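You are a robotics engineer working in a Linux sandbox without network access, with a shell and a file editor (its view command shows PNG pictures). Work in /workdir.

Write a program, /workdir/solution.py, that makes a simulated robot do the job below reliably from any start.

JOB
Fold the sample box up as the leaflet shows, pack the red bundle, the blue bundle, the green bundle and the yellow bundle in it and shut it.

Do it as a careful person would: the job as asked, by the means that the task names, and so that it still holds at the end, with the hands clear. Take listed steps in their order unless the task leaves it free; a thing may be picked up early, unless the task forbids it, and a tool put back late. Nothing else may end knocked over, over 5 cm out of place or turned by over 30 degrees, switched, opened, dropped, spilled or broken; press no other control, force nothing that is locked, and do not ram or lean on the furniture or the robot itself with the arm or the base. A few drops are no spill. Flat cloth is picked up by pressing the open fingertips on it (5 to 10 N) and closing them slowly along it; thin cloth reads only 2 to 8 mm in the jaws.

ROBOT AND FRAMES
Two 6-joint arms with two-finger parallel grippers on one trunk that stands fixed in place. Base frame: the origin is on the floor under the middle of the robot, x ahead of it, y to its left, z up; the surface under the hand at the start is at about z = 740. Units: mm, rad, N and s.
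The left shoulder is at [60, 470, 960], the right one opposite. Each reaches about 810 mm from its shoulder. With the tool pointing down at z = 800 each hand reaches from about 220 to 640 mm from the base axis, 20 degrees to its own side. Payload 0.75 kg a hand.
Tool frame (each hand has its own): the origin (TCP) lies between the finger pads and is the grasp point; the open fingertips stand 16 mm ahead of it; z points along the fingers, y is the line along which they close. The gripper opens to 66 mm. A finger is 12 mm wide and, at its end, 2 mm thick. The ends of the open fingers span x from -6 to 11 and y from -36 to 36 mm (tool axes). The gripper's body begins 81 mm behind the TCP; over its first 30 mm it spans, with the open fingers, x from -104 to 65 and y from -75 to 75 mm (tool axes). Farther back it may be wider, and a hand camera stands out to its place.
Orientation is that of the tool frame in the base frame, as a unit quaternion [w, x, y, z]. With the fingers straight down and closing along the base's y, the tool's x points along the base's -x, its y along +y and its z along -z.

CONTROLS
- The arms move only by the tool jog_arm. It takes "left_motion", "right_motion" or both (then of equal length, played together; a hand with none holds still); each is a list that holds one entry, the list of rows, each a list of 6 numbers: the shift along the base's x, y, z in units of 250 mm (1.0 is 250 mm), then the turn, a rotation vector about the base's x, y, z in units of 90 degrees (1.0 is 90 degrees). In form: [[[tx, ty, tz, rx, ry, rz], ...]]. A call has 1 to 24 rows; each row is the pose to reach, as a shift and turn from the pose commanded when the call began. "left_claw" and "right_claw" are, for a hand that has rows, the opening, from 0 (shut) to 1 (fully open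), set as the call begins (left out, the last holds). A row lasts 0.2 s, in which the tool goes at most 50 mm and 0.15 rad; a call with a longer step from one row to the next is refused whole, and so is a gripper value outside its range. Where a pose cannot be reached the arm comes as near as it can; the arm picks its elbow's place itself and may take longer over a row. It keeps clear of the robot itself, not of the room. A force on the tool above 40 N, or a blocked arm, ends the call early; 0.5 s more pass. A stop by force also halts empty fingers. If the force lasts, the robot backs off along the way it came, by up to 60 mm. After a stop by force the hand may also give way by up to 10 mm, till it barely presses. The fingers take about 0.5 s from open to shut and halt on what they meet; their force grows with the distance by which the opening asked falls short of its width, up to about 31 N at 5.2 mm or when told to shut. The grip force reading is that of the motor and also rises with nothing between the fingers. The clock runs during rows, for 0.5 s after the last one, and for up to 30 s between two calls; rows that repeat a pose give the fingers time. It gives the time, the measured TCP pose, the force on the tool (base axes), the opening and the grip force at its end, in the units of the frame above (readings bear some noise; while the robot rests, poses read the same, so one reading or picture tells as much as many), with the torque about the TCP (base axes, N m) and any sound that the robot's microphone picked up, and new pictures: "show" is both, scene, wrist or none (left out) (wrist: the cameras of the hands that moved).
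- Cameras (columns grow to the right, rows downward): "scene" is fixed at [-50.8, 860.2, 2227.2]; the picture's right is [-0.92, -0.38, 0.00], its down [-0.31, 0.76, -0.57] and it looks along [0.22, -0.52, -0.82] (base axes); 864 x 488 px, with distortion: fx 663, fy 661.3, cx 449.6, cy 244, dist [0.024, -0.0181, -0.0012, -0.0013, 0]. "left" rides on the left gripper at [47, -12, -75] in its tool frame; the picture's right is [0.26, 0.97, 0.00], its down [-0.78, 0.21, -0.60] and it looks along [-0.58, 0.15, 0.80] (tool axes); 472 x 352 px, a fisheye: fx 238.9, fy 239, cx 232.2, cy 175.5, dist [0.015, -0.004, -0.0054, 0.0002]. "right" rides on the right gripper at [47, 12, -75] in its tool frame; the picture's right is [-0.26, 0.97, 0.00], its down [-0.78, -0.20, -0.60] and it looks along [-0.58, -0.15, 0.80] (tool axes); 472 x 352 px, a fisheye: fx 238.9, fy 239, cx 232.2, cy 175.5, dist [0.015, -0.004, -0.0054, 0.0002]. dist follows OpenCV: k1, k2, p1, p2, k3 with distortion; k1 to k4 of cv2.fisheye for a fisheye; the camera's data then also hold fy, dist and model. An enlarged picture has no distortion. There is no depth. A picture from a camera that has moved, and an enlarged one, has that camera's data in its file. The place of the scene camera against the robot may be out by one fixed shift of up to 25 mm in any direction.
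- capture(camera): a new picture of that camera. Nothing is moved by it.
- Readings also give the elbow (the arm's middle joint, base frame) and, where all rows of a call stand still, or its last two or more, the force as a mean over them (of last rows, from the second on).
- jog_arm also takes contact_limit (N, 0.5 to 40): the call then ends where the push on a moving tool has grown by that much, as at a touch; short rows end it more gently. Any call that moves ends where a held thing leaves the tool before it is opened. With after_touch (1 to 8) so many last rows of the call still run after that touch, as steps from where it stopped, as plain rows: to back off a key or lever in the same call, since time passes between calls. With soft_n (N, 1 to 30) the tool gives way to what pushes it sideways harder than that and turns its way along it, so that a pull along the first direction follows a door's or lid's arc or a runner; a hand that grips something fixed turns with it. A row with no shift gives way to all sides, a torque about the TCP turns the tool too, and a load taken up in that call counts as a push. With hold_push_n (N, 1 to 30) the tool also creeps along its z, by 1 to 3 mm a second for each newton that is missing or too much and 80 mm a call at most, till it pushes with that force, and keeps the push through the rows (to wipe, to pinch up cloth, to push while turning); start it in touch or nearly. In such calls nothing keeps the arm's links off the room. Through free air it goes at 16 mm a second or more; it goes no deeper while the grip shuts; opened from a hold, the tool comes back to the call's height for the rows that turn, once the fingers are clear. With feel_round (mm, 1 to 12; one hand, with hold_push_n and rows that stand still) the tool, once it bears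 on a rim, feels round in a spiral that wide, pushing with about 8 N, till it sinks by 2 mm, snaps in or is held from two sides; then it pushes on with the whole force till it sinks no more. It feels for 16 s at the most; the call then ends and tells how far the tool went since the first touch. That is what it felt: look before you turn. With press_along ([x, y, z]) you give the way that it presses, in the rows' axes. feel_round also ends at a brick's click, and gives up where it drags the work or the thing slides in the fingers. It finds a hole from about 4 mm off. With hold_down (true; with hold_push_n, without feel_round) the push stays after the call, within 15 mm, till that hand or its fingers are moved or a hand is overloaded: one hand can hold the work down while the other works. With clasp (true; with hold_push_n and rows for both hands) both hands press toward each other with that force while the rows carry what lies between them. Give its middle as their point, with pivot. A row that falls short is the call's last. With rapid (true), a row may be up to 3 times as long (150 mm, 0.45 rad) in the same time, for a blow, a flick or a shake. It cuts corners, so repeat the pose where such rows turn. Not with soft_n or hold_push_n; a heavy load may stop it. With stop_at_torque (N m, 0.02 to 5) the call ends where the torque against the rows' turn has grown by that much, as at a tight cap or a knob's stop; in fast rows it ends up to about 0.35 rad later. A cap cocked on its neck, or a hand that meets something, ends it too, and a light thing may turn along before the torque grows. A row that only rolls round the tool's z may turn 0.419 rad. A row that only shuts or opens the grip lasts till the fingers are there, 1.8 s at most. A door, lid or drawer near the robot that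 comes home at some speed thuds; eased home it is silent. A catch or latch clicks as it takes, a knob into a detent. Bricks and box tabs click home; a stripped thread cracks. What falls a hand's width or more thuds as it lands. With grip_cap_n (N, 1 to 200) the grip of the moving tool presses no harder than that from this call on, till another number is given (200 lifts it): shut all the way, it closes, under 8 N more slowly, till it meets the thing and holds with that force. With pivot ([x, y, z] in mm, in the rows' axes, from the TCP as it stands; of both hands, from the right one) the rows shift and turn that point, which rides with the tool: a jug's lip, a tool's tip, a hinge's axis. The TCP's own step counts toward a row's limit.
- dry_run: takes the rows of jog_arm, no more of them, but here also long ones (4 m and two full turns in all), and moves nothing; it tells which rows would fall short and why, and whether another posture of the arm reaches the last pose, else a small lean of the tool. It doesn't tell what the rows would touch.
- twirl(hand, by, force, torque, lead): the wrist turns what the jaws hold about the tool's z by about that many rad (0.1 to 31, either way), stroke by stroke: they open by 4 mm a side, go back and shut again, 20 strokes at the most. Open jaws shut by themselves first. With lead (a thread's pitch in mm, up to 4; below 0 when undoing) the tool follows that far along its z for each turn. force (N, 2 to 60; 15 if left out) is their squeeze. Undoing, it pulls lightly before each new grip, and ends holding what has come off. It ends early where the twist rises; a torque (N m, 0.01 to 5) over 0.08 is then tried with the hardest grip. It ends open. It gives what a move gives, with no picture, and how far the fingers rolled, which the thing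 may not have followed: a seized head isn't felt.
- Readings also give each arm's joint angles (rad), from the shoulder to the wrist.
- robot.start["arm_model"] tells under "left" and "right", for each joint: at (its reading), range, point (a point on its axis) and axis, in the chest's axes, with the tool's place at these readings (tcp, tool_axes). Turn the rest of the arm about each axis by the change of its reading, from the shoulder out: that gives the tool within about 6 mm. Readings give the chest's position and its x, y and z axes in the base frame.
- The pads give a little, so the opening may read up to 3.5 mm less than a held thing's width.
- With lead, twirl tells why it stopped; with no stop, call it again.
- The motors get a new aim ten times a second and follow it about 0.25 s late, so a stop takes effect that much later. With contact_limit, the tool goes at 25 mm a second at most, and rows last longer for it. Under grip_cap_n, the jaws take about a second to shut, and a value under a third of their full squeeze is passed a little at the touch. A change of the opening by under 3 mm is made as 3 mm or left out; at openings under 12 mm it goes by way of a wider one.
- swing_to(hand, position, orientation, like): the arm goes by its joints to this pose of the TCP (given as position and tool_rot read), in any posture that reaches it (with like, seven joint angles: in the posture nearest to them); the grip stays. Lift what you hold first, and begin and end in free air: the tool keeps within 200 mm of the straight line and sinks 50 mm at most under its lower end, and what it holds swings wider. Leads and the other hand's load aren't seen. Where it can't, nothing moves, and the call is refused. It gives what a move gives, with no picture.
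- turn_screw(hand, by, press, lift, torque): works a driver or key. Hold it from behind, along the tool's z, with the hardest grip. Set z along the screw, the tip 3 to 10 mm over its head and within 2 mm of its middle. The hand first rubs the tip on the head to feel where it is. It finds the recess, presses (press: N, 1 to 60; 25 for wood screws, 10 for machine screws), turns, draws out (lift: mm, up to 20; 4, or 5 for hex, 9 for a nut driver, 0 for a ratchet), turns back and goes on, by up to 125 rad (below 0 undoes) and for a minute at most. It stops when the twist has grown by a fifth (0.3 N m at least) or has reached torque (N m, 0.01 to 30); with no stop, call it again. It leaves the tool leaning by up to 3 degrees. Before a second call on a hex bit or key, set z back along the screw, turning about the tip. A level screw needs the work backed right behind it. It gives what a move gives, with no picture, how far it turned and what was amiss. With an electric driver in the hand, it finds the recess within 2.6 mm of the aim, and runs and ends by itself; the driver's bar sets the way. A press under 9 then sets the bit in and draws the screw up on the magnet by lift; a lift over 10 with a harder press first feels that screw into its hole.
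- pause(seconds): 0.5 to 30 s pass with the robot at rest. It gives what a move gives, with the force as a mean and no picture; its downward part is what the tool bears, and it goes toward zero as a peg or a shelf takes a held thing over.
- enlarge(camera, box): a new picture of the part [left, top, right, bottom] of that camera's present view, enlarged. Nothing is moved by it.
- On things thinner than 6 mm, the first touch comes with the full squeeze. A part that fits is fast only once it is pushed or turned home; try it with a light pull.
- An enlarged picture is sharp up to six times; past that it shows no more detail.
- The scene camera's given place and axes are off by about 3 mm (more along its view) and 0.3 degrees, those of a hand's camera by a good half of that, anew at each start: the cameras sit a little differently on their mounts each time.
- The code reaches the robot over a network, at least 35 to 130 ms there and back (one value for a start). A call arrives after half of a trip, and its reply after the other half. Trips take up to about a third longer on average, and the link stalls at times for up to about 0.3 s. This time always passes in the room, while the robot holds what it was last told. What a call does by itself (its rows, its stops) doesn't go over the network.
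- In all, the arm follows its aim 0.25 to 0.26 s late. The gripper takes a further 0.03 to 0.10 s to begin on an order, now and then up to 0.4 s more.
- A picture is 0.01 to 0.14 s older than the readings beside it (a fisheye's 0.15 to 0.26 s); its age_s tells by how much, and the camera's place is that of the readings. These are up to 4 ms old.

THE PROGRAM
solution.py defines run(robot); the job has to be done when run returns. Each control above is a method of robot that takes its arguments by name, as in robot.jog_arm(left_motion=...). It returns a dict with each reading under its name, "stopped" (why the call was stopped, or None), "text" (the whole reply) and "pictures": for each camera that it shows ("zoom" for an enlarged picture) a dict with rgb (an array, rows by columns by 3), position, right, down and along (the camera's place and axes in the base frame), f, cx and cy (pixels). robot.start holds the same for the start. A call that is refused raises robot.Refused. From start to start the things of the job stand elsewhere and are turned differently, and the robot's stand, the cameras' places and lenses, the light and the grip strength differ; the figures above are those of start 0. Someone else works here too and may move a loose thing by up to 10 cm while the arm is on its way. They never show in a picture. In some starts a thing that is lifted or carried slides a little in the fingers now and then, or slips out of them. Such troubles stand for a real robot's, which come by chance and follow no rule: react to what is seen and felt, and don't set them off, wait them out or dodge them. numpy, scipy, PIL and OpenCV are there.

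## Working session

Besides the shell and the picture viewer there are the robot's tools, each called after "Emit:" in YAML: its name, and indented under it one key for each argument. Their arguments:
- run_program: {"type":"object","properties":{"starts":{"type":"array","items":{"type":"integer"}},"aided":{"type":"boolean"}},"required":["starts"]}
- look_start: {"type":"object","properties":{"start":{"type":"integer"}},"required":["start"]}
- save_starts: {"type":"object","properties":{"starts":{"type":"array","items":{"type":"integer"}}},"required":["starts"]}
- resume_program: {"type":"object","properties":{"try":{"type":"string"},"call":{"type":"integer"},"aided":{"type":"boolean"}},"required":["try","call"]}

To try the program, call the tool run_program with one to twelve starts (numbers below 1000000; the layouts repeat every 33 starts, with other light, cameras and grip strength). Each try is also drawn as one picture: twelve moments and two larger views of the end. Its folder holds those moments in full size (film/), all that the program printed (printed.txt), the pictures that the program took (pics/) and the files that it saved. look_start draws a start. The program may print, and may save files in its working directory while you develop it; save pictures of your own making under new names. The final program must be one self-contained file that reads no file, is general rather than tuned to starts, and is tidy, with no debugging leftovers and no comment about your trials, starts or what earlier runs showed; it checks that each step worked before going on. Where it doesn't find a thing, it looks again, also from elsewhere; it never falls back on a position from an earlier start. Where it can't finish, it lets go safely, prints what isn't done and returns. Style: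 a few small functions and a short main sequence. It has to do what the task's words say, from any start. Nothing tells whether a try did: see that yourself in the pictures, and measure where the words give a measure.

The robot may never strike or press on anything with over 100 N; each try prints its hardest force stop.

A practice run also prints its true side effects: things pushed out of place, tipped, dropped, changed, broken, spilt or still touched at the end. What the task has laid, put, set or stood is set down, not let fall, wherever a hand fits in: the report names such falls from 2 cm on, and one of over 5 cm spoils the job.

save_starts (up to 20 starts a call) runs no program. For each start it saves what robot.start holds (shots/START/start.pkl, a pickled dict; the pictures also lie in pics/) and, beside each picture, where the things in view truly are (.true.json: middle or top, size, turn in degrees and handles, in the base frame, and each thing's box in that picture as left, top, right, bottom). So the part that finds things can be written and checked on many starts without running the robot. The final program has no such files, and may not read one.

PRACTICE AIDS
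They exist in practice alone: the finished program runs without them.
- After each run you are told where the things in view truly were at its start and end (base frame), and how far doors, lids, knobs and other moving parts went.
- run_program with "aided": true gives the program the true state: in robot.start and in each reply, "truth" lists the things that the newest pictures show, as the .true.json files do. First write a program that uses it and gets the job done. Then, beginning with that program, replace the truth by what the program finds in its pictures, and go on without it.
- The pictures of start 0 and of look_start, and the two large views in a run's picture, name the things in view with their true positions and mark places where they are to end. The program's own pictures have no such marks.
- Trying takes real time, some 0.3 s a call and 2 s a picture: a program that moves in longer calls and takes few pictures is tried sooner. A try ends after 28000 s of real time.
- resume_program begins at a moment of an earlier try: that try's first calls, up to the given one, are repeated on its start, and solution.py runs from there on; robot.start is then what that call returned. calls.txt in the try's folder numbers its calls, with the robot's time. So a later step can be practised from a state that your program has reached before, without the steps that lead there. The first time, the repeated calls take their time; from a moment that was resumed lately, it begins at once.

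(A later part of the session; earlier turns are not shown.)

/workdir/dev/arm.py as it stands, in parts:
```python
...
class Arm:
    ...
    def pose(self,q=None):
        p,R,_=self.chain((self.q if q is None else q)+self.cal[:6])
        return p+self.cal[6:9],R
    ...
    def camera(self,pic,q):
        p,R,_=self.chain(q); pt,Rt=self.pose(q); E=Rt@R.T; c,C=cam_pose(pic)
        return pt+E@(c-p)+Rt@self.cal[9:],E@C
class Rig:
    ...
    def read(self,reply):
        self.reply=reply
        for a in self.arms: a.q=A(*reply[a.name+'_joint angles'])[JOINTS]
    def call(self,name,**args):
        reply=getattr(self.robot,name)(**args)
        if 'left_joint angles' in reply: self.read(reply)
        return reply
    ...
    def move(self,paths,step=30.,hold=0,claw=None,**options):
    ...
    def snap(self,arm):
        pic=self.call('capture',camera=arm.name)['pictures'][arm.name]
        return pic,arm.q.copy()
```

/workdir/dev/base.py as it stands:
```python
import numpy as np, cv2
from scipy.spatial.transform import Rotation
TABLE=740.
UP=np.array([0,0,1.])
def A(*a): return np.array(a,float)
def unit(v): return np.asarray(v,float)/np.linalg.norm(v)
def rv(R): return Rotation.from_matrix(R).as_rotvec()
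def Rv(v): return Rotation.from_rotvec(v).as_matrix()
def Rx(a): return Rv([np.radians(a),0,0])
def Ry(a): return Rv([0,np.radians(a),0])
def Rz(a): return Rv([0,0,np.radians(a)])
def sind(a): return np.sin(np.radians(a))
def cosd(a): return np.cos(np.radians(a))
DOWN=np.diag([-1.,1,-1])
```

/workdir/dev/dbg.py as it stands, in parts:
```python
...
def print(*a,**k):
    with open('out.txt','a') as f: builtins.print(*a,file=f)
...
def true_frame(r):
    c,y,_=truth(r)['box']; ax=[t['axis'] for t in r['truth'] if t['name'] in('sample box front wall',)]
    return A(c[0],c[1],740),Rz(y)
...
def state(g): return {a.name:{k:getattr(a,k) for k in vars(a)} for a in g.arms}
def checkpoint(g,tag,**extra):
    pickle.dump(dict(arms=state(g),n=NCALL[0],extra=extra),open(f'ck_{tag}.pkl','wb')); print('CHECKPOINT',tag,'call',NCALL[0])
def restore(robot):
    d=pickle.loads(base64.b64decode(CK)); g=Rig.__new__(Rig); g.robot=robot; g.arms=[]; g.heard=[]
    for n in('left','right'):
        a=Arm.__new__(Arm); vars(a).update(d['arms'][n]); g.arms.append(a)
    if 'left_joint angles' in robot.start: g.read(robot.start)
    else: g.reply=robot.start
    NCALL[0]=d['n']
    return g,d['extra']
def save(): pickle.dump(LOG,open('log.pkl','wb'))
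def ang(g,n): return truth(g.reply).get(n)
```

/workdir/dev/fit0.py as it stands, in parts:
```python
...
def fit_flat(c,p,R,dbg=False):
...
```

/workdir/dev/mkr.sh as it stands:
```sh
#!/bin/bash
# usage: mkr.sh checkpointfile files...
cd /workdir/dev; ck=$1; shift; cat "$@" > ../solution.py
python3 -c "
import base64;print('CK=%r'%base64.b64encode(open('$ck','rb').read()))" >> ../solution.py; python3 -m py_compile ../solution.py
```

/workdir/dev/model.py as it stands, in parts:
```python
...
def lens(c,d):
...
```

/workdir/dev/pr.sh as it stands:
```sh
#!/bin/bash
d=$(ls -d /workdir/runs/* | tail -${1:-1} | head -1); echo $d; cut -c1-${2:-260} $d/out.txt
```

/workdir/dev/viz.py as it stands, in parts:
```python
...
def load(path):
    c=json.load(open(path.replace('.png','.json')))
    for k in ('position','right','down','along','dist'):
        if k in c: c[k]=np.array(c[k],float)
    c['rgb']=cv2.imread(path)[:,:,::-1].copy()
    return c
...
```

```bash
cd /workdir/dev; ./pr.sh
```

```text
/workdir/runs/014_start0
25 l 113.6,-155.5,100.5 e -1.4,0.5,0.5 F -6,8,-3 w0  r 41.0,48.2,99.0 e 1.0,-1.8,-1.0 F 6,6,3 w0   | 393,-12,741 y-179 t0
26 r 0.3,42.2,6.2 e 10.3,-7.8,1.2 F 7,1,22 w0   | 432,-2,741 y-179 t0
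TRIAL 20 2 20
29 l 116.5,-163.8,8.2 e 0.5,-1.8,-1.8 F -2,3,4 w0   | 432,-2,741 y-179 t0
30 l 113.9,-157.5,2.6 e -2.1,-3.5,0.6 F 7,-14,13 w0   | 432,-2,741 y-179 t0
31 l 117.7,-150.7,3.9 e 1.7,3.4,-0.4 F 0,-1,-4 w0   | 432,-2,741 y-179 t0
32 l 117.2,-150.1,8.3 e 1.2,3.7,0.6 F 1,-1,-7 w0   | 432,-2,741 y-179 t0
33 l 117.3,-149.8,11.8 e 1.3,3.6,0.6 F 0,-2,-6 w0   | 432,-2,741 y-179 t0
34 l 116.8,-149.3,15.4 e 0.8,3.6,0.8 F 1,-2,-6 w0   | 432,-2,741 y-179 t0
35 l 116.2,-168.3,15.5 e 0.2,-1.6,-1.3 F -6,6,-6 w0   | 432,-2,741 y-179 t0
left at 0.0
later 0.0
TRIAL 20 2 45
38 l 115.9,-163.7,9.0 e -0.1,-1.7,-1.0 F 4,-5,4 w0   | 432,-2,741 y-179 t0
39 l 114.1,-158.3,2.0 e -1.9,-4.3,-0.0 F 6,-13,10 w0   | 432,-2,741 y-179 t0
40 l 116.4,-150.3,5.4 e 0.4,3.7,1.1 F -0,-1,-7 w0   | 432,-2,741 y-179 t0
41 l 117.9,-149.0,8.6 e 1.9,4.8,0.9 F 0,0,-5 w0   | 432,-2,741 y-179 t0
42 l 116.7,-148.5,12.7 e 0.7,4.9,1.5 F -0,-0,-6 w0   | 432,-2,741 y-179 t0
43 l 117.2,-148.8,15.4 e 1.2,4.0,0.8 F 1,-2,-6 w0   | 432,-2,741 y-179 t0
```

```bash
cd /workdir/dev; cat > e7.py <<'E'
FRONT=np.array([[0,-1,0],[-1,0,0],[0,0,-1.]]).T
BACK=np.array([[0,1,0],[1,0,0],[0,0,-1.]]).T
def run(robot):
    g,X=restore(robot); L,R=g.arms; box=X['box']
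    o,B=A(*box[:2],TABLE),Rv(UP*box[2]); FRAME[0]=(o,B)
    def at(p,Rb,off=0,f=(0,0,0)): return (o+B@(A(*p)-Rb[:,1]*off),B@Rb,B@A(*f))
    RH=Rx(-20)@BACK
    g.move({L:at((60,-156,150),Rx(15)@FRONT),R:at((40,50,100),RH)},claw={L:0,R:0})
    g.move({R:[at((40,50,15),RH),at((40,50,5),RH),at((40,50,5),RH,0,(0,0,-8)),at((-10,50,5),RH,0,(-2,0,-8)),at((-10,50,5),RH,0,(0,0,-14))]},step=10)
    g.call('capture',camera='left')
    checkpoint(g,'held',box=box)
    o,B=true_frame(g.reply); o=o+A(3.9,0.4,0); FRAME[0]=(o,B)
    def arc(th,r=60.2,d=0): return A(116,-88.1-r*cosd(th)-d*sind(th),1.5+r*sind(th)-d*cosd(th))
    for t,N,top in((20,4,20),(20,4,45),(20,4,90)):
        LH=Rx(t)@FRONT; print('TRIAL',t,N,top); a0=ang(g,'RF')
        z=2
        g.move({L:[at((116,-160,30),LH),at((116,-160,10),LH)]})
        if a0<6:
            g.move({L:[at((116,-160,z),LH),at((116,-150,z),LH),at((116,-150,z),LH,0,(0,N,0))]},step=5)
            for th in np.arange(1,top,2):
                g.move({L:at(arc(th,62,-.5),LH,0,(0,N,0))})
                if th>8 and ang(g,'RF')<3: break
            g.move({L:at(arc(th,80),LH)})
        else:
            g.move({L:[at((116,-162,z+1),LH),at((116,-150,z+1),LH)]},step=5)
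            for th in np.arange(a0,top+1,10):
                g.move({L:at(arc(th,55,9),Rx(t)@FRONT)})
            g.move({L:at(arc(a0,90,9),LH)})
        print('left at',ang(g,'RF'))
        g.call('pause',seconds=5);print('later',ang(g,'RF'))
    g.call('capture',camera='left')
    save()
E
./mkr.sh ../runs/009_start0/ck_cal.pkl base.py model.py fit0.py arm.py dbg.py cal0.py e7.py
```

```text
(no output)
```

Emit:
resume_program:
  try: "009_start0"
  call: 24
  aided: true

```text
start 0: the program ran to its end; ended at 77 s after 31 calls; force stops 0; side effects: postbox is still touched; picture: runs/015_start0/film.png
truly, at the start (base frame, mm): sample box middle [393.0, -12.0, 741.0], turned -179.0 degrees; bundle middle [324.0, 312.0, 752.0], turned -68.0 degrees; sample box inside top [393.0, -14.0, 743.0], turned -179.0 degrees; bundle middle [404.0, 286.0, 752.0], turned 99.0 degrees; bundle middle [435.0, -564.0, 752.0], turned 33.0 degrees; bundle middle [312.0, -465.0, 752.0], turned -85.0 degrees; sample box right side middle [271.0, -15.0, 741.0], turned to 0.0 degrees (shut 90.0, open 0.0); sample box right front ear middle [269.0, 102.0, 741.0], turned to -0.0 degrees (shut 90.0, open 0.0); sample box right back ear middle [274.0, -131.0, 741.0], turned to 0.0 degrees (shut 90.0, open 0.0); sample box right lid wing middle [287.0, -246.0, 741.0], turned to 0.0 degrees (shut 90.0, open 0.0); sample box back wall middle [395.0, -129.0, 741.0], turned to -0.0 degrees (shut 90.0, open 0.0); sample box front wall middle [390.0, 104.0, 741.0], turned to -0.0 degrees (shut 90.0, open 0.0); sample box lid middle [398.0, -240.0, 741.0], turned to 0.0 degrees (shut 90.0, open 0.0); sample box wall top middle [389.0, 132.0, 741.0], turned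 to -0.0 degrees (shut 90.0, open 0.0); sample box inner wall middle [388.0, 159.0, 741.0], turned to 0.0 degrees (shut 90.0, open 0.0); sample box lid flap middle [401.0, -346.0, 741.0], turned to 0.0 degrees (shut 90.0, open 0.0)
truly, at the end (base frame, mm): sample box middle [432.0, -2.0, 741.0], turned -178.0 degrees; bundle middle [324.0, 312.0, 752.0], turned -68.0 degrees; sample box inside top [432.0, -4.0, 743.0], turned -178.0 degrees; bundle middle [404.0, 286.0, 752.0], turned 99.0 degrees; bundle middle [435.0, -564.0, 752.0], turned 33.0 degrees; bundle middle [312.0, -465.0, 752.0], turned -85.0 degrees; sample box back wall middle [435.0, -119.0, 742.0], turned to 0.0 degrees (shut 90.0, open 0.0); sample box right side middle [311.0, -6.0, 741.0], turned to 0.0 degrees (shut 90.0, open 0.0); sample box right back ear middle [314.0, -121.0, 742.0], turned to 0.1 degrees (shut 90.0, open 0.0); sample box inner wall middle [428.0, 169.0, 742.0], turned to -0.0 degrees (shut 90.0, open 0.0); sample box wall top middle [428.0, 142.0, 742.0], turned to -0.0 degrees (shut 90.0, open 0.0); sample box front wall middle [429.0, 114.0, 742.0], turned to 0.1 degrees (shut 90.0, open 0.0); sample box left side middle [553.0, 1.0, 742.0], turned to 0.0 degrees (shut 90.0, open 0.0); sample box left back ear middle [556.0, -115.0, 742.0], turned to 0.0 degrees (shut 90.0, open 0.0); sample box lid middle [438.0, -230.0, 742.0], turned to -0.0 degrees (shut 90.0, open 0.0); sample box right lid wing middle [327.0, -236.0, 742.0], turned to 0.0 degrees (shut 90.0, open 0.0)
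truly, parts that move: sample box right side turns from 90 (shut) to 0 (open) degrees: 0 at the start, 0 to 0 on the way, 0 at the end; sample box right front ear turns from 90 (shut) to 0 (open) degrees: -0 at the start, -0 to -0 on the way, -0 at the end; sample box right back ear turns from 90 (shut) to 0 (open) degrees: 0 at the start, 0 to 0.1 on the way, 0.1 at the end; sample box right lid wing turns from 90 (shut) to 0 (open) degrees: 0 at the start, 0 to 0 on the way, 0 at the end; sample box back wall turns from 90 (shut) to 0 (open) degrees: -0 at the start, -0 to -0 on the way, 0 at the end; sample box front wall turns from 90 (shut) to 0 (open) degrees: -0 at the start, -0 to 0.1 on the way, 0.1 at the end; sample box lid turns from 90 (shut) to 0 (open) degrees: 0 at the start, 0 to 0 on the way, -0 at the end; sample box wall top turns from 90 (shut) to 0 (open) degrees: -0 at the start, -0 to -0 on the way, -0 at the end
```

```bash
cd /workdir/dev; ./pr.sh
```

```text
/workdir/runs/015_start0
25 l 59.1,-156.0,149.7 e -0.9,0.0,-0.3 F -8,8,-1 w0  r 41.4,48.4,98.9 e 1.4,-1.6,-1.1 F 6,6,3 w0   | 393,-12,741 y-179 t0
26 r 0.4,41.9,6.3 e 10.4,-8.1,1.3 F 6,0,21 w0   | 431,-3,741 y-179 t0
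CHECKPOINT held call 27
TRIAL 20 4 20
28 l 116.3,-161.7,8.4 e 0.3,-1.7,-1.6 F -1,2,5 w0   | 431,-3,741 y-179 t0
29 l 119.5,-143.9,3.4 e 3.5,6.1,1.4 F 5,-7,4 w0   | 431,-3,741 y-179 t0
30 l 119.0,-144.3,3.2 e 3.0,5.7,0.1 F 0,-3,-6 w0   | 431,-3,741 y-179 t0
31 l 116.7,-142.1,8.1 e 0.7,7.9,2.9 F -1,0,-5 w0   | 431,-3,741 y-179 t0
32 l 116.7,-142.1,9.9 e 0.7,7.7,2.5 F -1,0,-6 w0   | 431,-3,741 y-179 t0
33 l 117.5,-141.9,11.6 e 1.5,7.7,2.1 F -0,-2,-6 w0   | 431,-3,741 y-179 t0
34 l 117.8,-142.0,14.8 e 1.8,7.3,3.1 F 0,-2,-7 w0   | 431,-3,741 y-179 t0
35 l 115.0,-167.8,14.2 e -1.0,-0.7,0.2 F -6,5,-5 w0   | 431,-3,741 y-179 t0
left at -0.0
later -0.0
TRIAL 20 4 45
37 l 116.9,-160.1,9.1 e 0.9,-0.1,-0.9 F 5,-4,5 w0   | 431,-3,741 y-179 t0
38 l 118.6,-144.4,3.5 e 2.6,5.6,1.5 F 5,-5,4 w0   | 432,-3,741 y-179 t0
39 l 119.6,-141.8,4.7 e 3.6,8.3,1.6 F 3,-1,-5 w0   | 432,-3,741 y-179 t0
40 l 118.2,-140.4,8.4 e 2.2,9.6,3.2 F -2,2,-5 w0   | 432,-3,741 y-179 t0
41 l 117.9,-140.0,11.1 e 1.9,9.8,3.7 F -1,1,-7 w0   | 432,-3,741 y-179 t0
42 l 118.1,-140.1,12.8 e 2.1,9.5,3.3 F -1,-0,-7 w0   | 432,-3,741 y-179 t0
43 l 118.0,-140.0,16.1 e 2.0,9.3,4.4 F -0,-0,-7 w0   | 432,-3,741 y-179 t0
44 l 116.5,-167.7,14.2 e 0.5,-0.6,0.2 F -6,6,-5 w0   | 432,-3,741 y-179 t0
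left at -0.0
later -0.0
TRIAL 20 4 90
46 l 115.3,-160.3,10.1 e -0.7,-0.3,0.1 F 3,-3,5 w0   | 432,-2,741 y-179 t0
47 l 119.2,-144.3,3.2 e 3.2,5.7,1.2 F 4,-5,5 w0   | 432,-2,741 y-179 t0
48 l 118.3,-143.6,3.9 e 2.3,6.4,0.8 F 2,-2,-7 w0   | 432,-2,741 y-179 t0
49 l 116.0,-141.5,9.1 e 0.0,8.5,3.9 F -4,2,-6 w0   | 432,-2,741 y-179 t0
50 l 115.3,-141.1,11.8 e -0.7,8.8,4.4 F -2,2,-7 w0   | 432,-2,741 y-179 t0
51 l 116.1,-140.7,13.5 e 0.1,8.9,4.0 F -2,0,-7 w0   | 432,-2,741 y-179 t0
52 l 116.2,-140.8,16.0 e 0.2,8.5,4.3 F -1,1,-6 w0   | 432,-2,741 y-179 t0
53 l 114.8,-168.3,13.1 e -1.2,-1.2,-0.9 F -6,5,-6 w0   | 432,-2,741 y-179 t0
left at -0.0
later -0.0
```

```bash
cd /workdir/dev; cat > e7.py <<'E'
FRONT=np.array([[0,-1,0],[-1,0,0],[0,0,-1.]]).T
BACK=np.array([[0,1,0],[1,0,0],[0,0,-1.]]).T
def run(robot):
    g,X=restore(robot); L,R=g.arms; box=X['box']
    o,B=true_frame(g.reply); o=o+A(3.9,0.4,0); FRAME[0]=(o,B)
    def at(p,Rb,off=0,f=(0,0,0)): return (o+B@(A(*p)-Rb[:,1]*off),B@Rb,B@A(*f))
    def arc(th,r=60.2,d=0): return A(116,-88.1-r*cosd(th)-d*sind(th),1.5+r*sind(th)-d*cosd(th))
    for t,N,top in((20,4,20),(20,4,45),(20,4,90)):
        LH=Rx(t)@FRONT; print('TRIAL',t,N,top); a0=ang(g,'RF')
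        z=-2
        g.move({L:[at((116,-160,30),LH),at((116,-160,10),LH)]})
        if a0<6:
            g.move({L:at((116,-160,z),LH)},step=5)
            g.move({L:at((116,-150,z),LH)},step=5)
            g.move({L:at((116,-150,z),LH,0,(0,N,0))},step=5)
            for th in np.arange(-1,top,2):
                g.move({L:at(arc(th,62,1.5),LH,0,(0,N,0))})
                if th>8 and ang(g,'RF')<3: break
            g.move({L:at(arc(th,80),LH)})
        else:
            g.move({L:[at((116,-162,z+4),LH),at((116,-150,z+4),LH)]},step=5)
            for th in np.arange(a0,top+1,10):
                g.move({L:at(arc(th,55,9),Rx(t)@FRONT)})
            g.move({L:at(arc(a0,90,9),LH)})
        print('left at',ang(g,'RF'))
        g.call('pause',seconds=5);print('later',ang(g,'RF'))
        if ang(g,'RF')<1: break
    save()
E
./mkr.sh ../runs/015_start0/ck_held.pkl base.py model.py fit0.py arm.py dbg.py cal0.py e7.py
```

```text
(no output)
```

Emit:
resume_program:
  try: "015_start0"
  call: 27
  aided: true

```text
start 0: the program ran to its end; ended at 53 s after 12 calls; force stops 1, the hardest at 49 N; side effects: postbox is still touched; picture: runs/016_start0/film.png
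truly, at the start (base frame, mm): sample box middle [393.0, -12.0, 741.0], turned -179.0 degrees; bundle middle [324.0, 312.0, 752.0], turned -68.0 degrees; sample box inside top [393.0, -14.0, 743.0], turned -179.0 degrees; bundle middle [404.0, 286.0, 752.0], turned 99.0 degrees; bundle middle [435.0, -564.0, 752.0], turned 33.0 degrees; bundle middle [312.0, -465.0, 752.0], turned -85.0 degrees; sample box right side middle [271.0, -15.0, 741.0], turned to 0.0 degrees (shut 90.0, open 0.0); sample box right front ear middle [269.0, 102.0, 741.0], turned to -0.0 degrees (shut 90.0, open 0.0); sample box right back ear middle [274.0, -131.0, 741.0], turned to 0.0 degrees (shut 90.0, open 0.0); sample box right lid wing middle [287.0, -246.0, 741.0], turned to 0.0 degrees (shut 90.0, open 0.0); sample box back wall middle [395.0, -129.0, 741.0], turned to -0.0 degrees (shut 90.0, open 0.0); sample box front wall middle [390.0, 104.0, 741.0], turned to -0.0 degrees (shut 90.0, open 0.0); sample box lid middle [398.0, -240.0, 741.0], turned to 0.0 degrees (shut 90.0, open 0.0); sample box wall top middle [389.0, 132.0, 741.0], turned to -0.0 degrees (shut 90.0, open 0.0); sample box inner wall middle [388.0, 159.0, 741.0], turned to 0.0 degrees (shut 90.0, open 0.0); sample box lid flap middle [401.0, -346.0, 741.0], turned to 0.0 degrees (shut 90.0, open 0.0)
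truly, at the end (base frame, mm): sample box middle [431.0, -2.0, 741.0], turned -179.0 degrees; bundle middle [324.0, 312.0, 752.0], turned -68.0 degrees; sample box inside top [431.0, -4.0, 743.0], turned -179.0 degrees; bundle middle [404.0, 286.0, 752.0], turned 99.0 degrees; bundle middle [435.0, -564.0, 752.0], turned 33.0 degrees; bundle middle [312.0, -465.0, 752.0], turned -85.0 degrees; sample box right front ear middle [308.0, 112.0, 742.0], turned to 0.0 degrees (shut 90.0, open 0.0); sample box back wall middle [434.0, -119.0, 741.0], turned to -0.0 degrees (shut 90.0, open 0.0); sample box right side middle [310.0, -5.0, 742.0], turned to 0.0 degrees (shut 90.0, open 0.0); sample box right back ear middle [313.0, -121.0, 742.0], turned to 0.1 degrees (shut 90.0, open 0.0); sample box inner wall middle [427.0, 169.0, 742.0], turned to -0.0 degrees (shut 90.0, open 0.0); sample box wall top middle [428.0, 142.0, 742.0], turned to -0.0 degrees (shut 90.0, open 0.0); sample box front wall middle [429.0, 114.0, 742.0], turned to 0.1 degrees (shut 90.0, open 0.0); sample box left side middle [552.0, 0.0, 742.0], turned to 0.0 degrees (shut 90.0, open 0.0); sample box left back ear middle [555.0, -115.0, 742.0], turned to 0.0 degrees (shut 90.0, open 0.0); sample box lid middle [437.0, -230.0, 741.0], turned to 0.0 degrees (shut 90.0, open 0.0)
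truly, parts that move: sample box right side turns from 90 (shut) to 0 (open) degrees: 0 at the start, 0 to 0 on the way, 0 at the end; sample box right front ear turns from 90 (shut) to 0 (open) degrees: -0 at the start, -0 to -0 on the way, 0 at the end; sample box right back ear turns from 90 (shut) to 0 (open) degrees: 0 at the start, 0 to 0.1 on the way, 0.1 at the end; sample box right lid wing turns from 90 (shut) to 0 (open) degrees: 0 at the start, 0 to 0 on the way, 0 at the end; sample box back wall turns from 90 (shut) to 0 (open) degrees: -0 at the start, -0 to -0 on the way, -0 at the end; sample box front wall turns from 90 (shut) to 0 (open) degrees: -0 at the start, -0 to 0.1 on the way, 0.1 at the end; sample box lid turns from 90 (shut) to 0 (open) degrees: 0 at the start, 0 to 0 on the way, 0 at the end; sample box wall top turns from 90 (shut) to 0 (open) degrees: -0 at the start, -0 to -0 on the way, -0 at the end
```

```bash
cd /workdir/dev; ./pr.sh
```

```text
/workdir/runs/016_start0
TRIAL 20 4 20
28 l 116.5,-161.4,7.8 e 0.5,-1.4,-2.2 F -1,2,4 w0   | 431,-3,741 y-179 t0
29 l 117.5,-162.5,1.8 e 1.5,-2.5,3.8 F 8,-11,24 w0   | 431,-3,741 y-179 t0
30 l 115.9,-160.6,2.5 e -0.1,-10.6,4.5 F 6,-9,12 w0   | 431,-2,741 y-179 t0
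   STOP stopped in row 2 (left hand): the force on the tool passed its limit at 49 N (the readings are from after the stop); the commanded pose is now the measured one []
31 l 113.3,-155.7,2.5 e -2.8,-5.7,4.5 F 7,-21,21 w0   | 431,-2,741 y-179 t0
32 l 118.2,-145.2,3.0 e 2.2,4.8,4.1 F 4,-4,2 w0   | 431,-2,741 y-179 t0
33 l 120.4,-146.6,2.5 e 4.4,3.6,1.4 F 1,-2,-5 w0   | 431,-2,741 y-179 t0
34 l 119.5,-145.7,4.8 e 3.5,4.4,1.5 F -0,-0,-7 w0   | 431,-2,741 y-179 t0
35 l 120.1,-144.8,7.3 e 4.1,5.2,1.9 F -1,-0,-7 w0   | 431,-2,741 y-179 t0
36 l 120.1,-145.0,9.4 e 4.1,4.8,1.8 F -1,-1,-7 w0   | 431,-2,741 y-179 t0
37 l 120.3,-144.9,10.7 e 4.4,4.7,1.0 F -0,-3,-7 w0   | 431,-2,741 y-179 t0
38 l 116.8,-169.0,13.3 e 0.8,-1.9,-0.7 F -6,6,-5 w0   | 431,-2,741 y-179 t0
left at 0.0
later 0.0
```

```bash
cd /workdir/dev; cat > e7.py <<'E'
FRONT=np.array([[0,-1,0],[-1,0,0],[0,0,-1.]]).T
BACK=np.array([[0,1,0],[1,0,0],[0,0,-1.]]).T
def run(robot):
    g,X=restore(robot); L,R=g.arms; box=X['box']
    o,B=true_frame(g.reply); o=o+A(3.9,0.4,0); FRAME[0]=(o,B)
    def at(p,Rb,off=0,f=(0,0,0)): return (o+B@(A(*p)-Rb[:,1]*off),B@Rb,B@A(*f))
    LH=Rx(20)@FRONT; V=[]
    def shot():
        V.append((g.snap(L),g.call('enlarge',camera='left',box=[140,90,260,180])['pictures']['zoom'],g.reply['left_gripper_width']))
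    g.move({L:[at((116,-160,30),LH),at((116,-145,8),LH)]},hold=2); shot()
    g.move({L:[at((60,-100,20),LH)]},hold=2); shot()
    g.move({L:[at((60,-100,20),LH)]},hold=4,claw={L:20}); shot()
    g.move({L:[at((60,-100,20),LH)]},hold=4,claw={L:66}); shot()
    pickle.dump((V,state(g),o,B),open('V.pkl','wb'))
    save()
E
./mkr.sh ../runs/015_start0/ck_held.pkl base.py model.py fit0.py arm.py dbg.py cal0.py e7.py
```

```text
(no output)
```

Emit:
resume_program:
  try: "015_start0"
  call: 27

```text
start 0: the program crashed; ended at 37 s after 0 calls; force stops 0; side effects: postbox is still touched; picture: runs/017_start0/film.png
truly, at the start (base frame, mm): sample box middle [393.0, -12.0, 741.0], turned -179.0 degrees; bundle middle [324.0, 312.0, 752.0], turned -68.0 degrees; sample box inside top [393.0, -14.0, 743.0], turned -179.0 degrees; bundle middle [404.0, 286.0, 752.0], turned 99.0 degrees; bundle middle [435.0, -564.0, 752.0], turned 33.0 degrees; bundle middle [312.0, -465.0, 752.0], turned -85.0 degrees; sample box right side middle [271.0, -15.0, 741.0], turned to 0.0 degrees (shut 90.0, open 0.0); sample box right front ear middle [269.0, 102.0, 741.0], turned to -0.0 degrees (shut 90.0, open 0.0); sample box right back ear middle [274.0, -131.0, 741.0], turned to 0.0 degrees (shut 90.0, open 0.0); sample box right lid wing middle [287.0, -246.0, 741.0], turned to 0.0 degrees (shut 90.0, open 0.0); sample box back wall middle [395.0, -129.0, 741.0], turned to -0.0 degrees (shut 90.0, open 0.0); sample box front wall middle [390.0, 104.0, 741.0], turned to -0.0 degrees (shut 90.0, open 0.0); sample box lid middle [398.0, -240.0, 741.0], turned to 0.0 degrees (shut 90.0, open 0.0); sample box wall top middle [389.0, 132.0, 741.0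], turned to -0.0 degrees (shut 90.0, open 0.0); sample box inner wall middle [388.0, 159.0, 741.0], turned to 0.0 degrees (shut 90.0, open 0.0); sample box lid flap middle [401.0, -346.0, 741.0], turned to 0.0 degrees (shut 90.0, open 0.0)
truly, at the end (base frame, mm): sample box middle [431.0, -3.0, 741.0], turned -179.0 degrees; bundle middle [324.0, 312.0, 752.0], turned -68.0 degrees; bundle middle [404.0, 286.0, 752.0], turned 99.0 degrees; bundle middle [435.0, -564.0, 752.0], turned 33.0 degrees; bundle middle [312.0, -465.0, 752.0], turned -85.0 degrees; sample box back wall middle [433.0, -119.0, 742.0], turned to 0.0 degrees (shut 90.0, open 0.0); sample box right side middle [310.0, -5.0, 742.0], turned to 0.0 degrees (shut 90.0, open 0.0); sample box right back ear middle [312.0, -121.0, 742.0], turned to 0.1 degrees (shut 90.0, open 0.0); sample box right front ear middle [308.0, 112.0, 742.0], turned to 0.0 degrees (shut 90.0, open 0.0); sample box left side middle [552.0, 0.0, 742.0], turned to 0.0 degrees (shut 90.0, open 0.0); sample box left back ear middle [554.0, -116.0, 742.0], turned to 0.0 degrees (shut 90.0, open 0.0); sample box lid middle [436.0, -230.0, 742.0], turned to -0.0 degrees (shut 90.0, open 0.0); sample box front wall middle [429.0, 114.0, 742.0], turned to 0.1 degrees (shut 90.0, open 0.0); sample box right lid wing middle [324.0, -235.0, 742.0], turned to 0.0 degrees (shut 90.0, open 0.0); sample box wall top middle [428.0, 142.0, 742.0], turned to -0.0 degrees (shut 90.0, open 0.0); sample box inner wall middle [427.0, 169.0, 742.0], turned to -0.0 degrees (shut 90.0, open 0.0)
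truly, parts that move: sample box right side turns from 90 (shut) to 0 (open) degrees: 0 at the start, 0 to 0 on the way, 0 at the end; sample box right front ear turns from 90 (shut) to 0 (open) degrees: -0 at the start, -0 to -0 on the way, 0 at the end; sample box right back ear turns from 90 (shut) to 0 (open) degrees: 0 at the start, 0 to 0.1 on the way, 0.1 at the end; sample box right lid wing turns from 90 (shut) to 0 (open) degrees: 0 at the start, 0 to 0 on the way, 0 at the end; sample box back wall turns from 90 (shut) to 0 (open) degrees: -0 at the start, -0 to -0 on the way, 0 at the end; sample box front wall turns from 90 (shut) to 0 (open) degrees: -0 at the start, -0 to 0.1 on the way, 0.1 at the end; sample box lid turns from 90 (shut) to 0 (open) degrees: 0 at the start, 0 to 0 on the way, -0 at the end; sample box wall top turns from 90 (shut) to 0 (open) degrees: -0 at the start, -0 to -0 on the way, -0 at the end
Traceback (most recent call last):
  File "solution.py", line 295, in run
    o,B=true_frame(g.reply); o=o+A(3.9,0.4,0); FRAME[0]=(o,B)
        ~~~~~~~~~~^^^^^^^^^
  File "solution.py", line 232, in true_frame
    c,y,_=truth(r)['box']; ax=[t['axis'] for t in r['truth'] if t['name'] in('sample box front wall',)]
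          ~~~~~~~~^^^^^^^
KeyError: 'box'
```

```bash
cd /workdir/dev; ./pr.sh; ls ../runs/017*/ ../runs/017*/pics
```

```text
/workdir/runs/017_start0
../runs/017_start0/:
calls.txt
film
film.png
pics
printed.txt
solution.py

../runs/017_start0/pics:
034_left.json
034_left.pngcut: /workdir/runs/017_start0/out.txt: No such file or directory
```

Emit:
resume_program:
  try: "015_start0"
  call: 27
  aided: true

```text
start 0: the program ran to its end; ended at 46 s after 12 calls; force stops 0; side effects: postbox is still touched; picture: runs/018_start0/film.png
truly, at the start (base frame, mm): sample box middle [393.0, -12.0, 741.0], turned -179.0 degrees; bundle middle [324.0, 312.0, 752.0], turned -68.0 degrees; sample box inside top [393.0, -14.0, 743.0], turned -179.0 degrees; bundle middle [404.0, 286.0, 752.0], turned 99.0 degrees; bundle middle [435.0, -564.0, 752.0], turned 33.0 degrees; bundle middle [312.0, -465.0, 752.0], turned -85.0 degrees; sample box right side middle [271.0, -15.0, 741.0], turned to 0.0 degrees (shut 90.0, open 0.0); sample box right front ear middle [269.0, 102.0, 741.0], turned to -0.0 degrees (shut 90.0, open 0.0); sample box right back ear middle [274.0, -131.0, 741.0], turned to 0.0 degrees (shut 90.0, open 0.0); sample box right lid wing middle [287.0, -246.0, 741.0], turned to 0.0 degrees (shut 90.0, open 0.0); sample box back wall middle [395.0, -129.0, 741.0], turned to -0.0 degrees (shut 90.0, open 0.0); sample box front wall middle [390.0, 104.0, 741.0], turned to -0.0 degrees (shut 90.0, open 0.0); sample box lid middle [398.0, -240.0, 741.0], turned to 0.0 degrees (shut 90.0, open 0.0); sample box wall top middle [389.0, 132.0, 741.0], turned to -0.0 degrees (shut 90.0, open 0.0); sample box inner wall middle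 [388.0, 159.0, 741.0], turned to 0.0 degrees (shut 90.0, open 0.0); sample box lid flap middle [401.0, -346.0, 741.0], turned to 0.0 degrees (shut 90.0, open 0.0)
truly, at the end (base frame, mm): sample box middle [431.0, -3.0, 741.0], turned -179.0 degrees; bundle middle [324.0, 312.0, 752.0], turned -68.0 degrees; sample box inside top [431.0, -4.0, 743.0], turned -179.0 degrees; bundle middle [404.0, 286.0, 752.0], turned 99.0 degrees; bundle middle [435.0, -564.0, 752.0], turned 33.0 degrees; bundle middle [312.0, -465.0, 752.0], turned -85.0 degrees; sample box front wall middle [429.0, 114.0, 742.0], turned to 0.1 degrees (shut 90.0, open 0.0); sample box right front ear middle [308.0, 112.0, 742.0], turned to 0.0 degrees (shut 90.0, open 0.0); sample box back wall middle [434.0, -119.0, 742.0], turned to 0.0 degrees (shut 90.0, open 0.0); sample box wall top middle [428.0, 142.0, 742.0], turned to -0.0 degrees (shut 90.0, open 0.0); sample box inner wall middle [428.0, 169.0, 742.0], turned to -0.0 degrees (shut 90.0, open 0.0); sample box right side middle [310.0, -5.0, 742.0], turned to 0.0 degrees (shut 90.0, open 0.0); sample box right back ear middle [313.0, -121.0, 742.0], turned to 0.1 degrees (shut 90.0, open 0.0); sample box left side middle [552.0, 0.0, 742.0], turned to 0.0 degrees (shut 90.0, open 0.0); sample box left back ear middle [555.0, -116.0, 742.0], turned to 0.0 degrees (shut 90.0, open 0.0); sample box lid middle [436.0, -230.0, 742.0], turned to -0.0 degrees (shut 90.0, open 0.0)
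truly, parts that move: sample box right side turns from 90 (shut) to 0 (open) degrees: 0 at the start, 0 to 0 on the way, 0 at the end; sample box right front ear turns from 90 (shut) to 0 (open) degrees: -0 at the start, -0 to -0 on the way, 0 at the end; sample box right back ear turns from 90 (shut) to 0 (open) degrees: 0 at the start, 0 to 0.1 on the way, 0.1 at the end; sample box right lid wing turns from 90 (shut) to 0 (open) degrees: 0 at the start, 0 to 0 on the way, 0 at the end; sample box back wall turns from 90 (shut) to 0 (open) degrees: -0 at the start, -0 to -0 on the way, 0 at the end; sample box front wall turns from 90 (shut) to 0 (open) degrees: -0 at the start, -0 to 0.1 on the way, 0.1 at the end; sample box lid turns from 90 (shut) to 0 (open) degrees: 0 at the start, 0 to 0 on the way, -0 at the end; sample box wall top turns from 90 (shut) to 0 (open) degrees: -0 at the start, -0 to -0 on the way, -0 at the end
```

```bash
cd /workdir/dev; ./pr.sh; cat > v1.py <<'E'
import pickle,sys,glob
exec(open('base.py').read()+open('model.py').read()+open('fit0.py').read()+open('arm.py').read())
np.set_printoptions(precision=1,suppress=True)
V,st,o,B=pickle.load(open(sorted(glob.glob('../runs/*/V.pkl'))[-1],'rb'))
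a=Arm.__new__(Arm); vars(a).update(st['left'])
ims=[]
for (pic,q),z,w in V:
    c,C=a.camera(pic,q); p,R=a.pose(q)
    r=fit_flat(pic,(c-o)@B,B.T@C)
    print('cam',(c-o)@B,'fit',r[0],np.degrees(rv(r[1]@(B.T@C).T)),r[2],'tip',(p-o)@B,w)
    cz,Cz=a.camera(z,q); im=z['rgb'].copy()
    for s in(1,-1):
      for x in(-6,6):
        for d in(0,2):
            P=p+R@A(x,s*(w/2+d),0); u=lens(z,(P-cz)@Cz); cv2.circle(im,(int(u[0]),int(u[1])),2,(255,0,0),-1)
    ims.append(im)
print([i.shape for i in ims])
cv2.imwrite('/tmp/a.png',np.vstack([np.hstack(ims[:2]),np.hstack([ims[2],V[3][0][0]['rgb'] if V[3][0][0]['rgb'].shape==ims[2].shape else cv2.resize(V[3][0][0]['rgb'],ims[2].shape[1::-1])])])[...,::-1])
E
python3 v1.py
```

```text
/workdir/runs/018_start0
28 l 116.2,-145.1,6.6 e 0.2,-0.1,-1.4 F 5,-6,4 w0   | 431,-3,741 y-179 t0
31 l 60.9,-100.8,19.0 e 0.9,-0.8,-1.0 F 7,-4,3 w0   | 431,-3,741 y-179 t0
34 l 60.2,-99.7,19.4 e 0.2,0.3,-0.6 F -2,1,1 w20   | 431,-3,741 y-179 t0
37 l 60.9,-100.8,19.0 e 0.9,-0.8,-1.0 F 1,-2,0 w66   | 431,-3,741 y-179 t0
cam [ 128.1 -215.7   75.3] fit [ 127.3 -216.2   75.5] [-0.1  0.1 -0.1] 46 tip [ 116.2 -145.1    6.6] 0.0
cam [  72.1 -170.8   87.6] fit [  71.5 -172.    88.3] [-0.2 -0.1 -0.4] 36 tip [  60.9 -100.8   19. ] 0.0
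cam [  72.2 -170.8   87.5] fit [  70.5 -171.3   88.8] [-0.1 -0.2 -0.2] 68 tip [ 60.2 -99.7  19.4] 20.0
cam [  72.4 -171.3   87.5] fit [  71.2 -170.4   88.7] [-0.1 -0.1 -0.1] 86 tip [  60.9 -100.8   19. ] 65.8
[(472, 472, 3), (472, 472, 3), (472, 472, 3), (472, 472, 3)]
```

View /tmp/a.png

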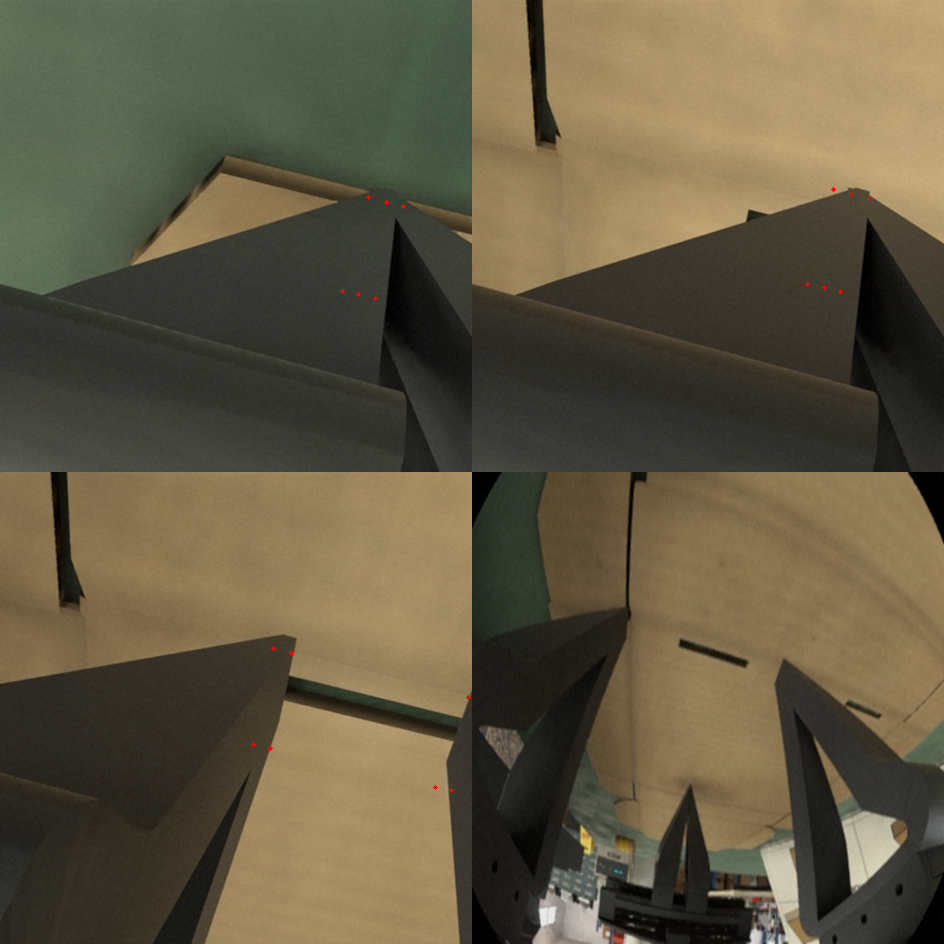

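```bash
cd /workdir/dev; cat > e7.py <<'E'
FRONT=np.array([[0,-1,0],[-1,0,0],[0,0,-1.]]).T
BACK=np.array([[0,1,0],[1,0,0],[0,0,-1.]]).T
def run(robot):
    g,X=restore(robot); L,R=g.arms; box=X['box']
    o,B=true_frame(g.reply); o=o+A(3.9,0.4,0); FRAME[0]=(o,B)
    def at(p,Rb,off=0,f=(0,0,0)): return (o+B@(A(*p)-Rb[:,0]*off),B@Rb,B@A(*f))
    def arc(th,r=60.2,d=0): return A(116,-88.1-r*cosd(th)-d*sind(th),1.5+r*sind(th)-d*cosd(th))
    for t,N,top in((0,3,20),(0,3,45),(0,3,90),(0,3,120)):
        LH=Rx(t)@FRONT; print('TRIAL',t,N,top); a0=ang(g,'RF')
        z=-0.5
        g.move({L:[at((116,-156,30),LH,-6),at((116,-152,8),LH,-6)]})
        if a0<6:
            g.move({L:at((116,-150,z),LH,-6)},step=5)
            g.move({L:at((116,-148,z),LH,-6,(0,N,0))},step=5)
            for th in np.arange(1,top,2):
                g.move({L:at(arc(th,60,1.5),LH,-6,(0,N,0))})
                if th>8 and ang(g,'RF')<3: break
            g.move({L:at(arc(th,70),LH,-6)})
        else:
            g.move({L:[at((116,-158,z+3),LH,-6),at((116,-146,z+3),LH,-6)]},step=5)
            for th in np.arange(a0,top+1,10):
                g.move({L:at(arc(th,52,2),LH,-6)})
            g.move({L:at(arc(a0,90,9),LH)})
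        print('left at',ang(g,'RF'))
        g.call('pause',seconds=5);print('later',ang(g,'RF'))
        if ang(g,'RF')<1: break
    save()
E
./mkr.sh ../runs/015_start0/ck_held.pkl base.py model.py fit0.py arm.py dbg.py cal0.py e7.py
```

```text
(no output)
```

Emit:
resume_program:
  try: "015_start0"
  call: 27
  aided: true

```text
start 0: the program ran to its end; ended at 91 s after 40 calls; force stops 0; side effects: postbox is still touched; picture: runs/019_start0/film.png
truly, at the start (base frame, mm): sample box middle [393.0, -12.0, 741.0], turned -179.0 degrees; bundle middle [324.0, 312.0, 752.0], turned -68.0 degrees; sample box inside top [393.0, -14.0, 743.0], turned -179.0 degrees; bundle middle [404.0, 286.0, 752.0], turned 99.0 degrees; bundle middle [435.0, -564.0, 752.0], turned 33.0 degrees; bundle middle [312.0, -465.0, 752.0], turned -85.0 degrees; sample box right side middle [271.0, -15.0, 741.0], turned to 0.0 degrees (shut 90.0, open 0.0); sample box right front ear middle [269.0, 102.0, 741.0], turned to -0.0 degrees (shut 90.0, open 0.0); sample box right back ear middle [274.0, -131.0, 741.0], turned to 0.0 degrees (shut 90.0, open 0.0); sample box right lid wing middle [287.0, -246.0, 741.0], turned to 0.0 degrees (shut 90.0, open 0.0); sample box back wall middle [395.0, -129.0, 741.0], turned to -0.0 degrees (shut 90.0, open 0.0); sample box front wall middle [390.0, 104.0, 741.0], turned to -0.0 degrees (shut 90.0, open 0.0); sample box lid middle [398.0, -240.0, 741.0], turned to 0.0 degrees (shut 90.0, open 0.0); sample box wall top middle [389.0, 132.0, 741.0], turned to -0.0 degrees (shut 90.0, open 0.0); sample box inner wall middle [388.0, 159.0, 741.0], turned to 0.0 degrees (shut 90.0, open 0.0); sample box lid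 flap middle [401.0, -346.0, 741.0], turned to 0.0 degrees (shut 90.0, open 0.0)
truly, at the end (base frame, mm): sample box middle [433.0, -3.0, 741.0], turned -178.0 degrees; bundle middle [324.0, 312.0, 752.0], turned -68.0 degrees; sample box inside top [433.0, -4.0, 743.0], turned -178.0 degrees; bundle middle [404.0, 286.0, 752.0], turned 99.0 degrees; bundle middle [435.0, -564.0, 752.0], turned 33.0 degrees; bundle middle [312.0, -465.0, 752.0], turned -85.0 degrees; sample box right front ear middle [308.0, 111.0, 742.0], turned to 1.3 degrees (shut 90.0, open 0.0); sample box back wall middle [436.0, -119.0, 742.0], turned to 0.0 degrees (shut 90.0, open 0.0); sample box right side middle [312.0, -6.0, 741.0], turned to 0.0 degrees (shut 90.0, open 0.0); sample box right back ear middle [315.0, -122.0, 742.0], turned to 0.1 degrees (shut 90.0, open 0.0); sample box inner wall middle [428.0, 169.0, 742.0], turned to -0.0 degrees (shut 90.0, open 0.0); sample box wall top middle [428.0, 142.0, 742.0], turned to -0.0 degrees (shut 90.0, open 0.0); sample box front wall middle [429.0, 114.0, 742.0], turned to 0.1 degrees (shut 90.0, open 0.0); sample box left side middle [554.0, 1.0, 742.0], turned to 0.0 degrees (shut 90.0, open 0.0); sample box left back ear middle [557.0, -115.0, 742.0], turned to 0.0 degrees (shut 90.0, open 0.0); sample box lid middle [439.0, -230.0, 742.0], turned to -0.0 degrees (shut 90.0, open 0.0)
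truly, parts that move: sample box right side turns from 90 (shut) to 0 (open) degrees: 0 at the start, 0 to 0 on the way, 0 at the end; sample box right front ear turns from 90 (shut) to 0 (open) degrees: -0 at the start, -0 to 2.4 on the way, 1.3 at the end; sample box right back ear turns from 90 (shut) to 0 (open) degrees: 0 at the start, 0 to 0.1 on the way, 0.1 at the end; sample box right lid wing turns from 90 (shut) to 0 (open) degrees: 0 at the start, 0 to 0 on the way, 0 at the end; sample box back wall turns from 90 (shut) to 0 (open) degrees: -0 at the start, -0 to -0 on the way, 0 at the end; sample box front wall turns from 90 (shut) to 0 (open) degrees: -0 at the start, -0 to 0.1 on the way, 0.1 at the end; sample box lid turns from 90 (shut) to 0 (open) degrees: 0 at the start, 0 to 0 on the way, -0 at the end; sample box wall top turns from 90 (shut) to 0 (open) degrees: -0 at the start, -0 to -0 on the way, -0 at the end
```

```bash
cd /workdir/dev; ./pr.sh
```

```text
/workdir/runs/019_start0
TRIAL 0 3 20
28 l 115.2,-159.0,7.6 e -0.8,-1.0,-0.4 F 5,-8,3 w0   | 431,-3,741 y-179 t0
29 l 115.4,-157.2,-0.9 e -0.6,-1.1,-0.4 F 6,-9,6 w0   | 431,-3,741 y-179 t0
30 l 115.8,-149.9,0.6 e -0.2,4.1,1.1 F 4,-9,4 w0   | 431,-3,741 y-179 t0
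31 l 116.2,-150.4,1.0 e 0.2,3.7,-0.0 F -1,-1,-8 w0   | RF=1 431,-3,741 y-179 t0
32 l 116.2,-150.4,3.9 e 0.2,3.7,0.7 F -2,-1,-6 w0   | RF=2 431,-3,741 y-179 t0
33 l 116.4,-148.3,6.5 e 0.4,5.7,1.3 F 1,-2,-5 w0   | RF=1 431,-3,741 y-179 t0
34 l 116.1,-148.0,8.6 e 0.1,5.9,1.3 F -1,-2,-6 w0   | RF=1 431,-3,741 y-179 t0
35 l 116.4,-148.3,10.6 e 0.4,5.3,1.2 F -0,-2,-7 w0   | RF=1 431,-3,741 y-179 t0
36 l 116.6,-163.8,11.3 e 0.6,-0.6,-1.2 F -6,8,-5 w0   | RF=1 431,-3,741 y-179 t0
left at 1.2
later 1.2
TRIAL 0 3 45
38 l 116.2,-158.8,7.0 e 0.2,-0.8,-1.0 F 5,-8,3 w0   | RF=1 431,-3,741 y-179 t0
39 l 115.4,-157.2,-0.5 e -0.6,-1.2,0.0 F 5,-8,7 w0   | RF=1 432,-3,741 y-179 t0
40 l 116.6,-149.8,0.2 e 0.6,4.2,0.7 F 4,-9,3 w0   | 432,-3,741 y-179 t0
41 l 117.0,-150.0,1.4 e 1.0,4.1,0.4 F -1,-2,-7 w0   | RF=1 432,-3,741 y-179 t0
42 l 116.9,-149.8,3.3 e 0.8,4.3,0.1 F -0,-1,-6 w0   | RF=2 432,-3,741 y-179 t0
43 l 116.4,-147.4,6.6 e 0.4,6.6,1.3 F -1,2,-5 w0   | RF=1 432,-3,741 y-179 t0
44 l 115.9,-146.8,9.0 e -0.1,7.1,1.7 F -1,0,-6 w0   | RF=1 432,-3,741 y-179 t0
45 l 116.6,-146.3,11.1 e 0.6,7.3,1.7 F -1,1,-6 w0   | RF=1 432,-3,741 y-179 t0
46 l 116.2,-164.6,10.9 e 0.2,-1.4,-1.6 F -6,8,-5 w0   | RF=1 432,-3,741 y-179 t0
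left at 1.3
later 1.3
TRIAL 0 3 90
48 l 115.7,-159.5,6.6 e -0.3,-1.5,-1.4 F 5,-7,2 w0   | RF=1 432,-3,741 y-179 t0
49 l 115.1,-157.4,-0.5 e -0.9,-1.4,0.0 F 5,-9,5 w0   | RF=1 432,-3,741 y-179 t0
50 l 117.8,-150.0,-0.2 e 1.8,4.0,0.3 F 4,-8,4 w0   | RF=1 432,-3,741 y-179 t0
51 l 117.7,-149.8,0.6 e 1.7,4.3,-0.4 F -2,1,-6 w0   | RF=1 432,-3,741 y-179 t0
52 l 117.7,-149.8,3.5 e 1.7,4.3,0.4 F -1,-0,-6 w0   | RF=2 432,-3,741 y-178 t0
53 l 117.9,-148.3,6.4 e 1.9,5.7,1.1 F -1,-1,-6 w0   | RF=1 432,-3,741 y-178 t0
54 l 117.1,-147.2,9.4 e 1.1,6.6,2.1 F 1,-1,-5 w0   | RF=1 432,-3,741 y-178 t0
55 l 117.8,-146.8,10.7 e 1.8,6.8,1.2 F -1,-1,-6 w0   | RF=1 432,-3,741 y-178 t0
56 l 115.8,-165.5,11.3 e -0.2,-2.3,-1.2 F -5,7,-5 w0   | RF=1 432,-3,741 y-178 t0
left at 1.2
later 1.2
TRIAL 0 3 120
58 l 116.2,-159.4,7.0 e 0.2,-1.4,-1.0 F 4,-7,3 w0   | RF=1 432,-3,741 y-178 t0
59 l 115.5,-157.2,-0.5 e -0.6,-1.1,0.0 F 5,-10,7 w0   | RF=1 432,-3,741 y-178 t0
60 l 116.8,-149.1,0.6 e 0.8,4.9,1.1 F 4,-8,3 w0   | 432,-3,741 y-178 t0
61 l 117.2,-149.6,1.0 e 1.2,4.5,-0.0 F 1,-1,-7 w0   | RF=1 432,-3,741 y-178 t0
62 l 117.5,-150.0,3.1 e 1.5,4.1,-0.1 F -1,-1,-5 w0   | RF=2 432,-3,741 y-178 t0
63 l 116.8,-147.5,6.5 e 0.8,6.5,1.3 F -0,-2,-6 w0   | RF=1 432,-3,741 y-178 t0
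64 l 117.3,-148.2,7.8 e 1.3,5.7,0.4 F -0,-2,-5 w0   | RF=1 432,-3,741 y-178 t0
65 l 117.0,-147.8,9.8 e 1.0,5.8,0.4 F -1,-2,-6 w0   | RF=1 433,-3,741 y-178 t0
66 l 116.8,-164.1,11.3 e 0.8,-0.9,-1.2 F -4,8,-6 w0   | RF=1 433,-3,741 y-178 t0
left at 1.3
later 1.3
```

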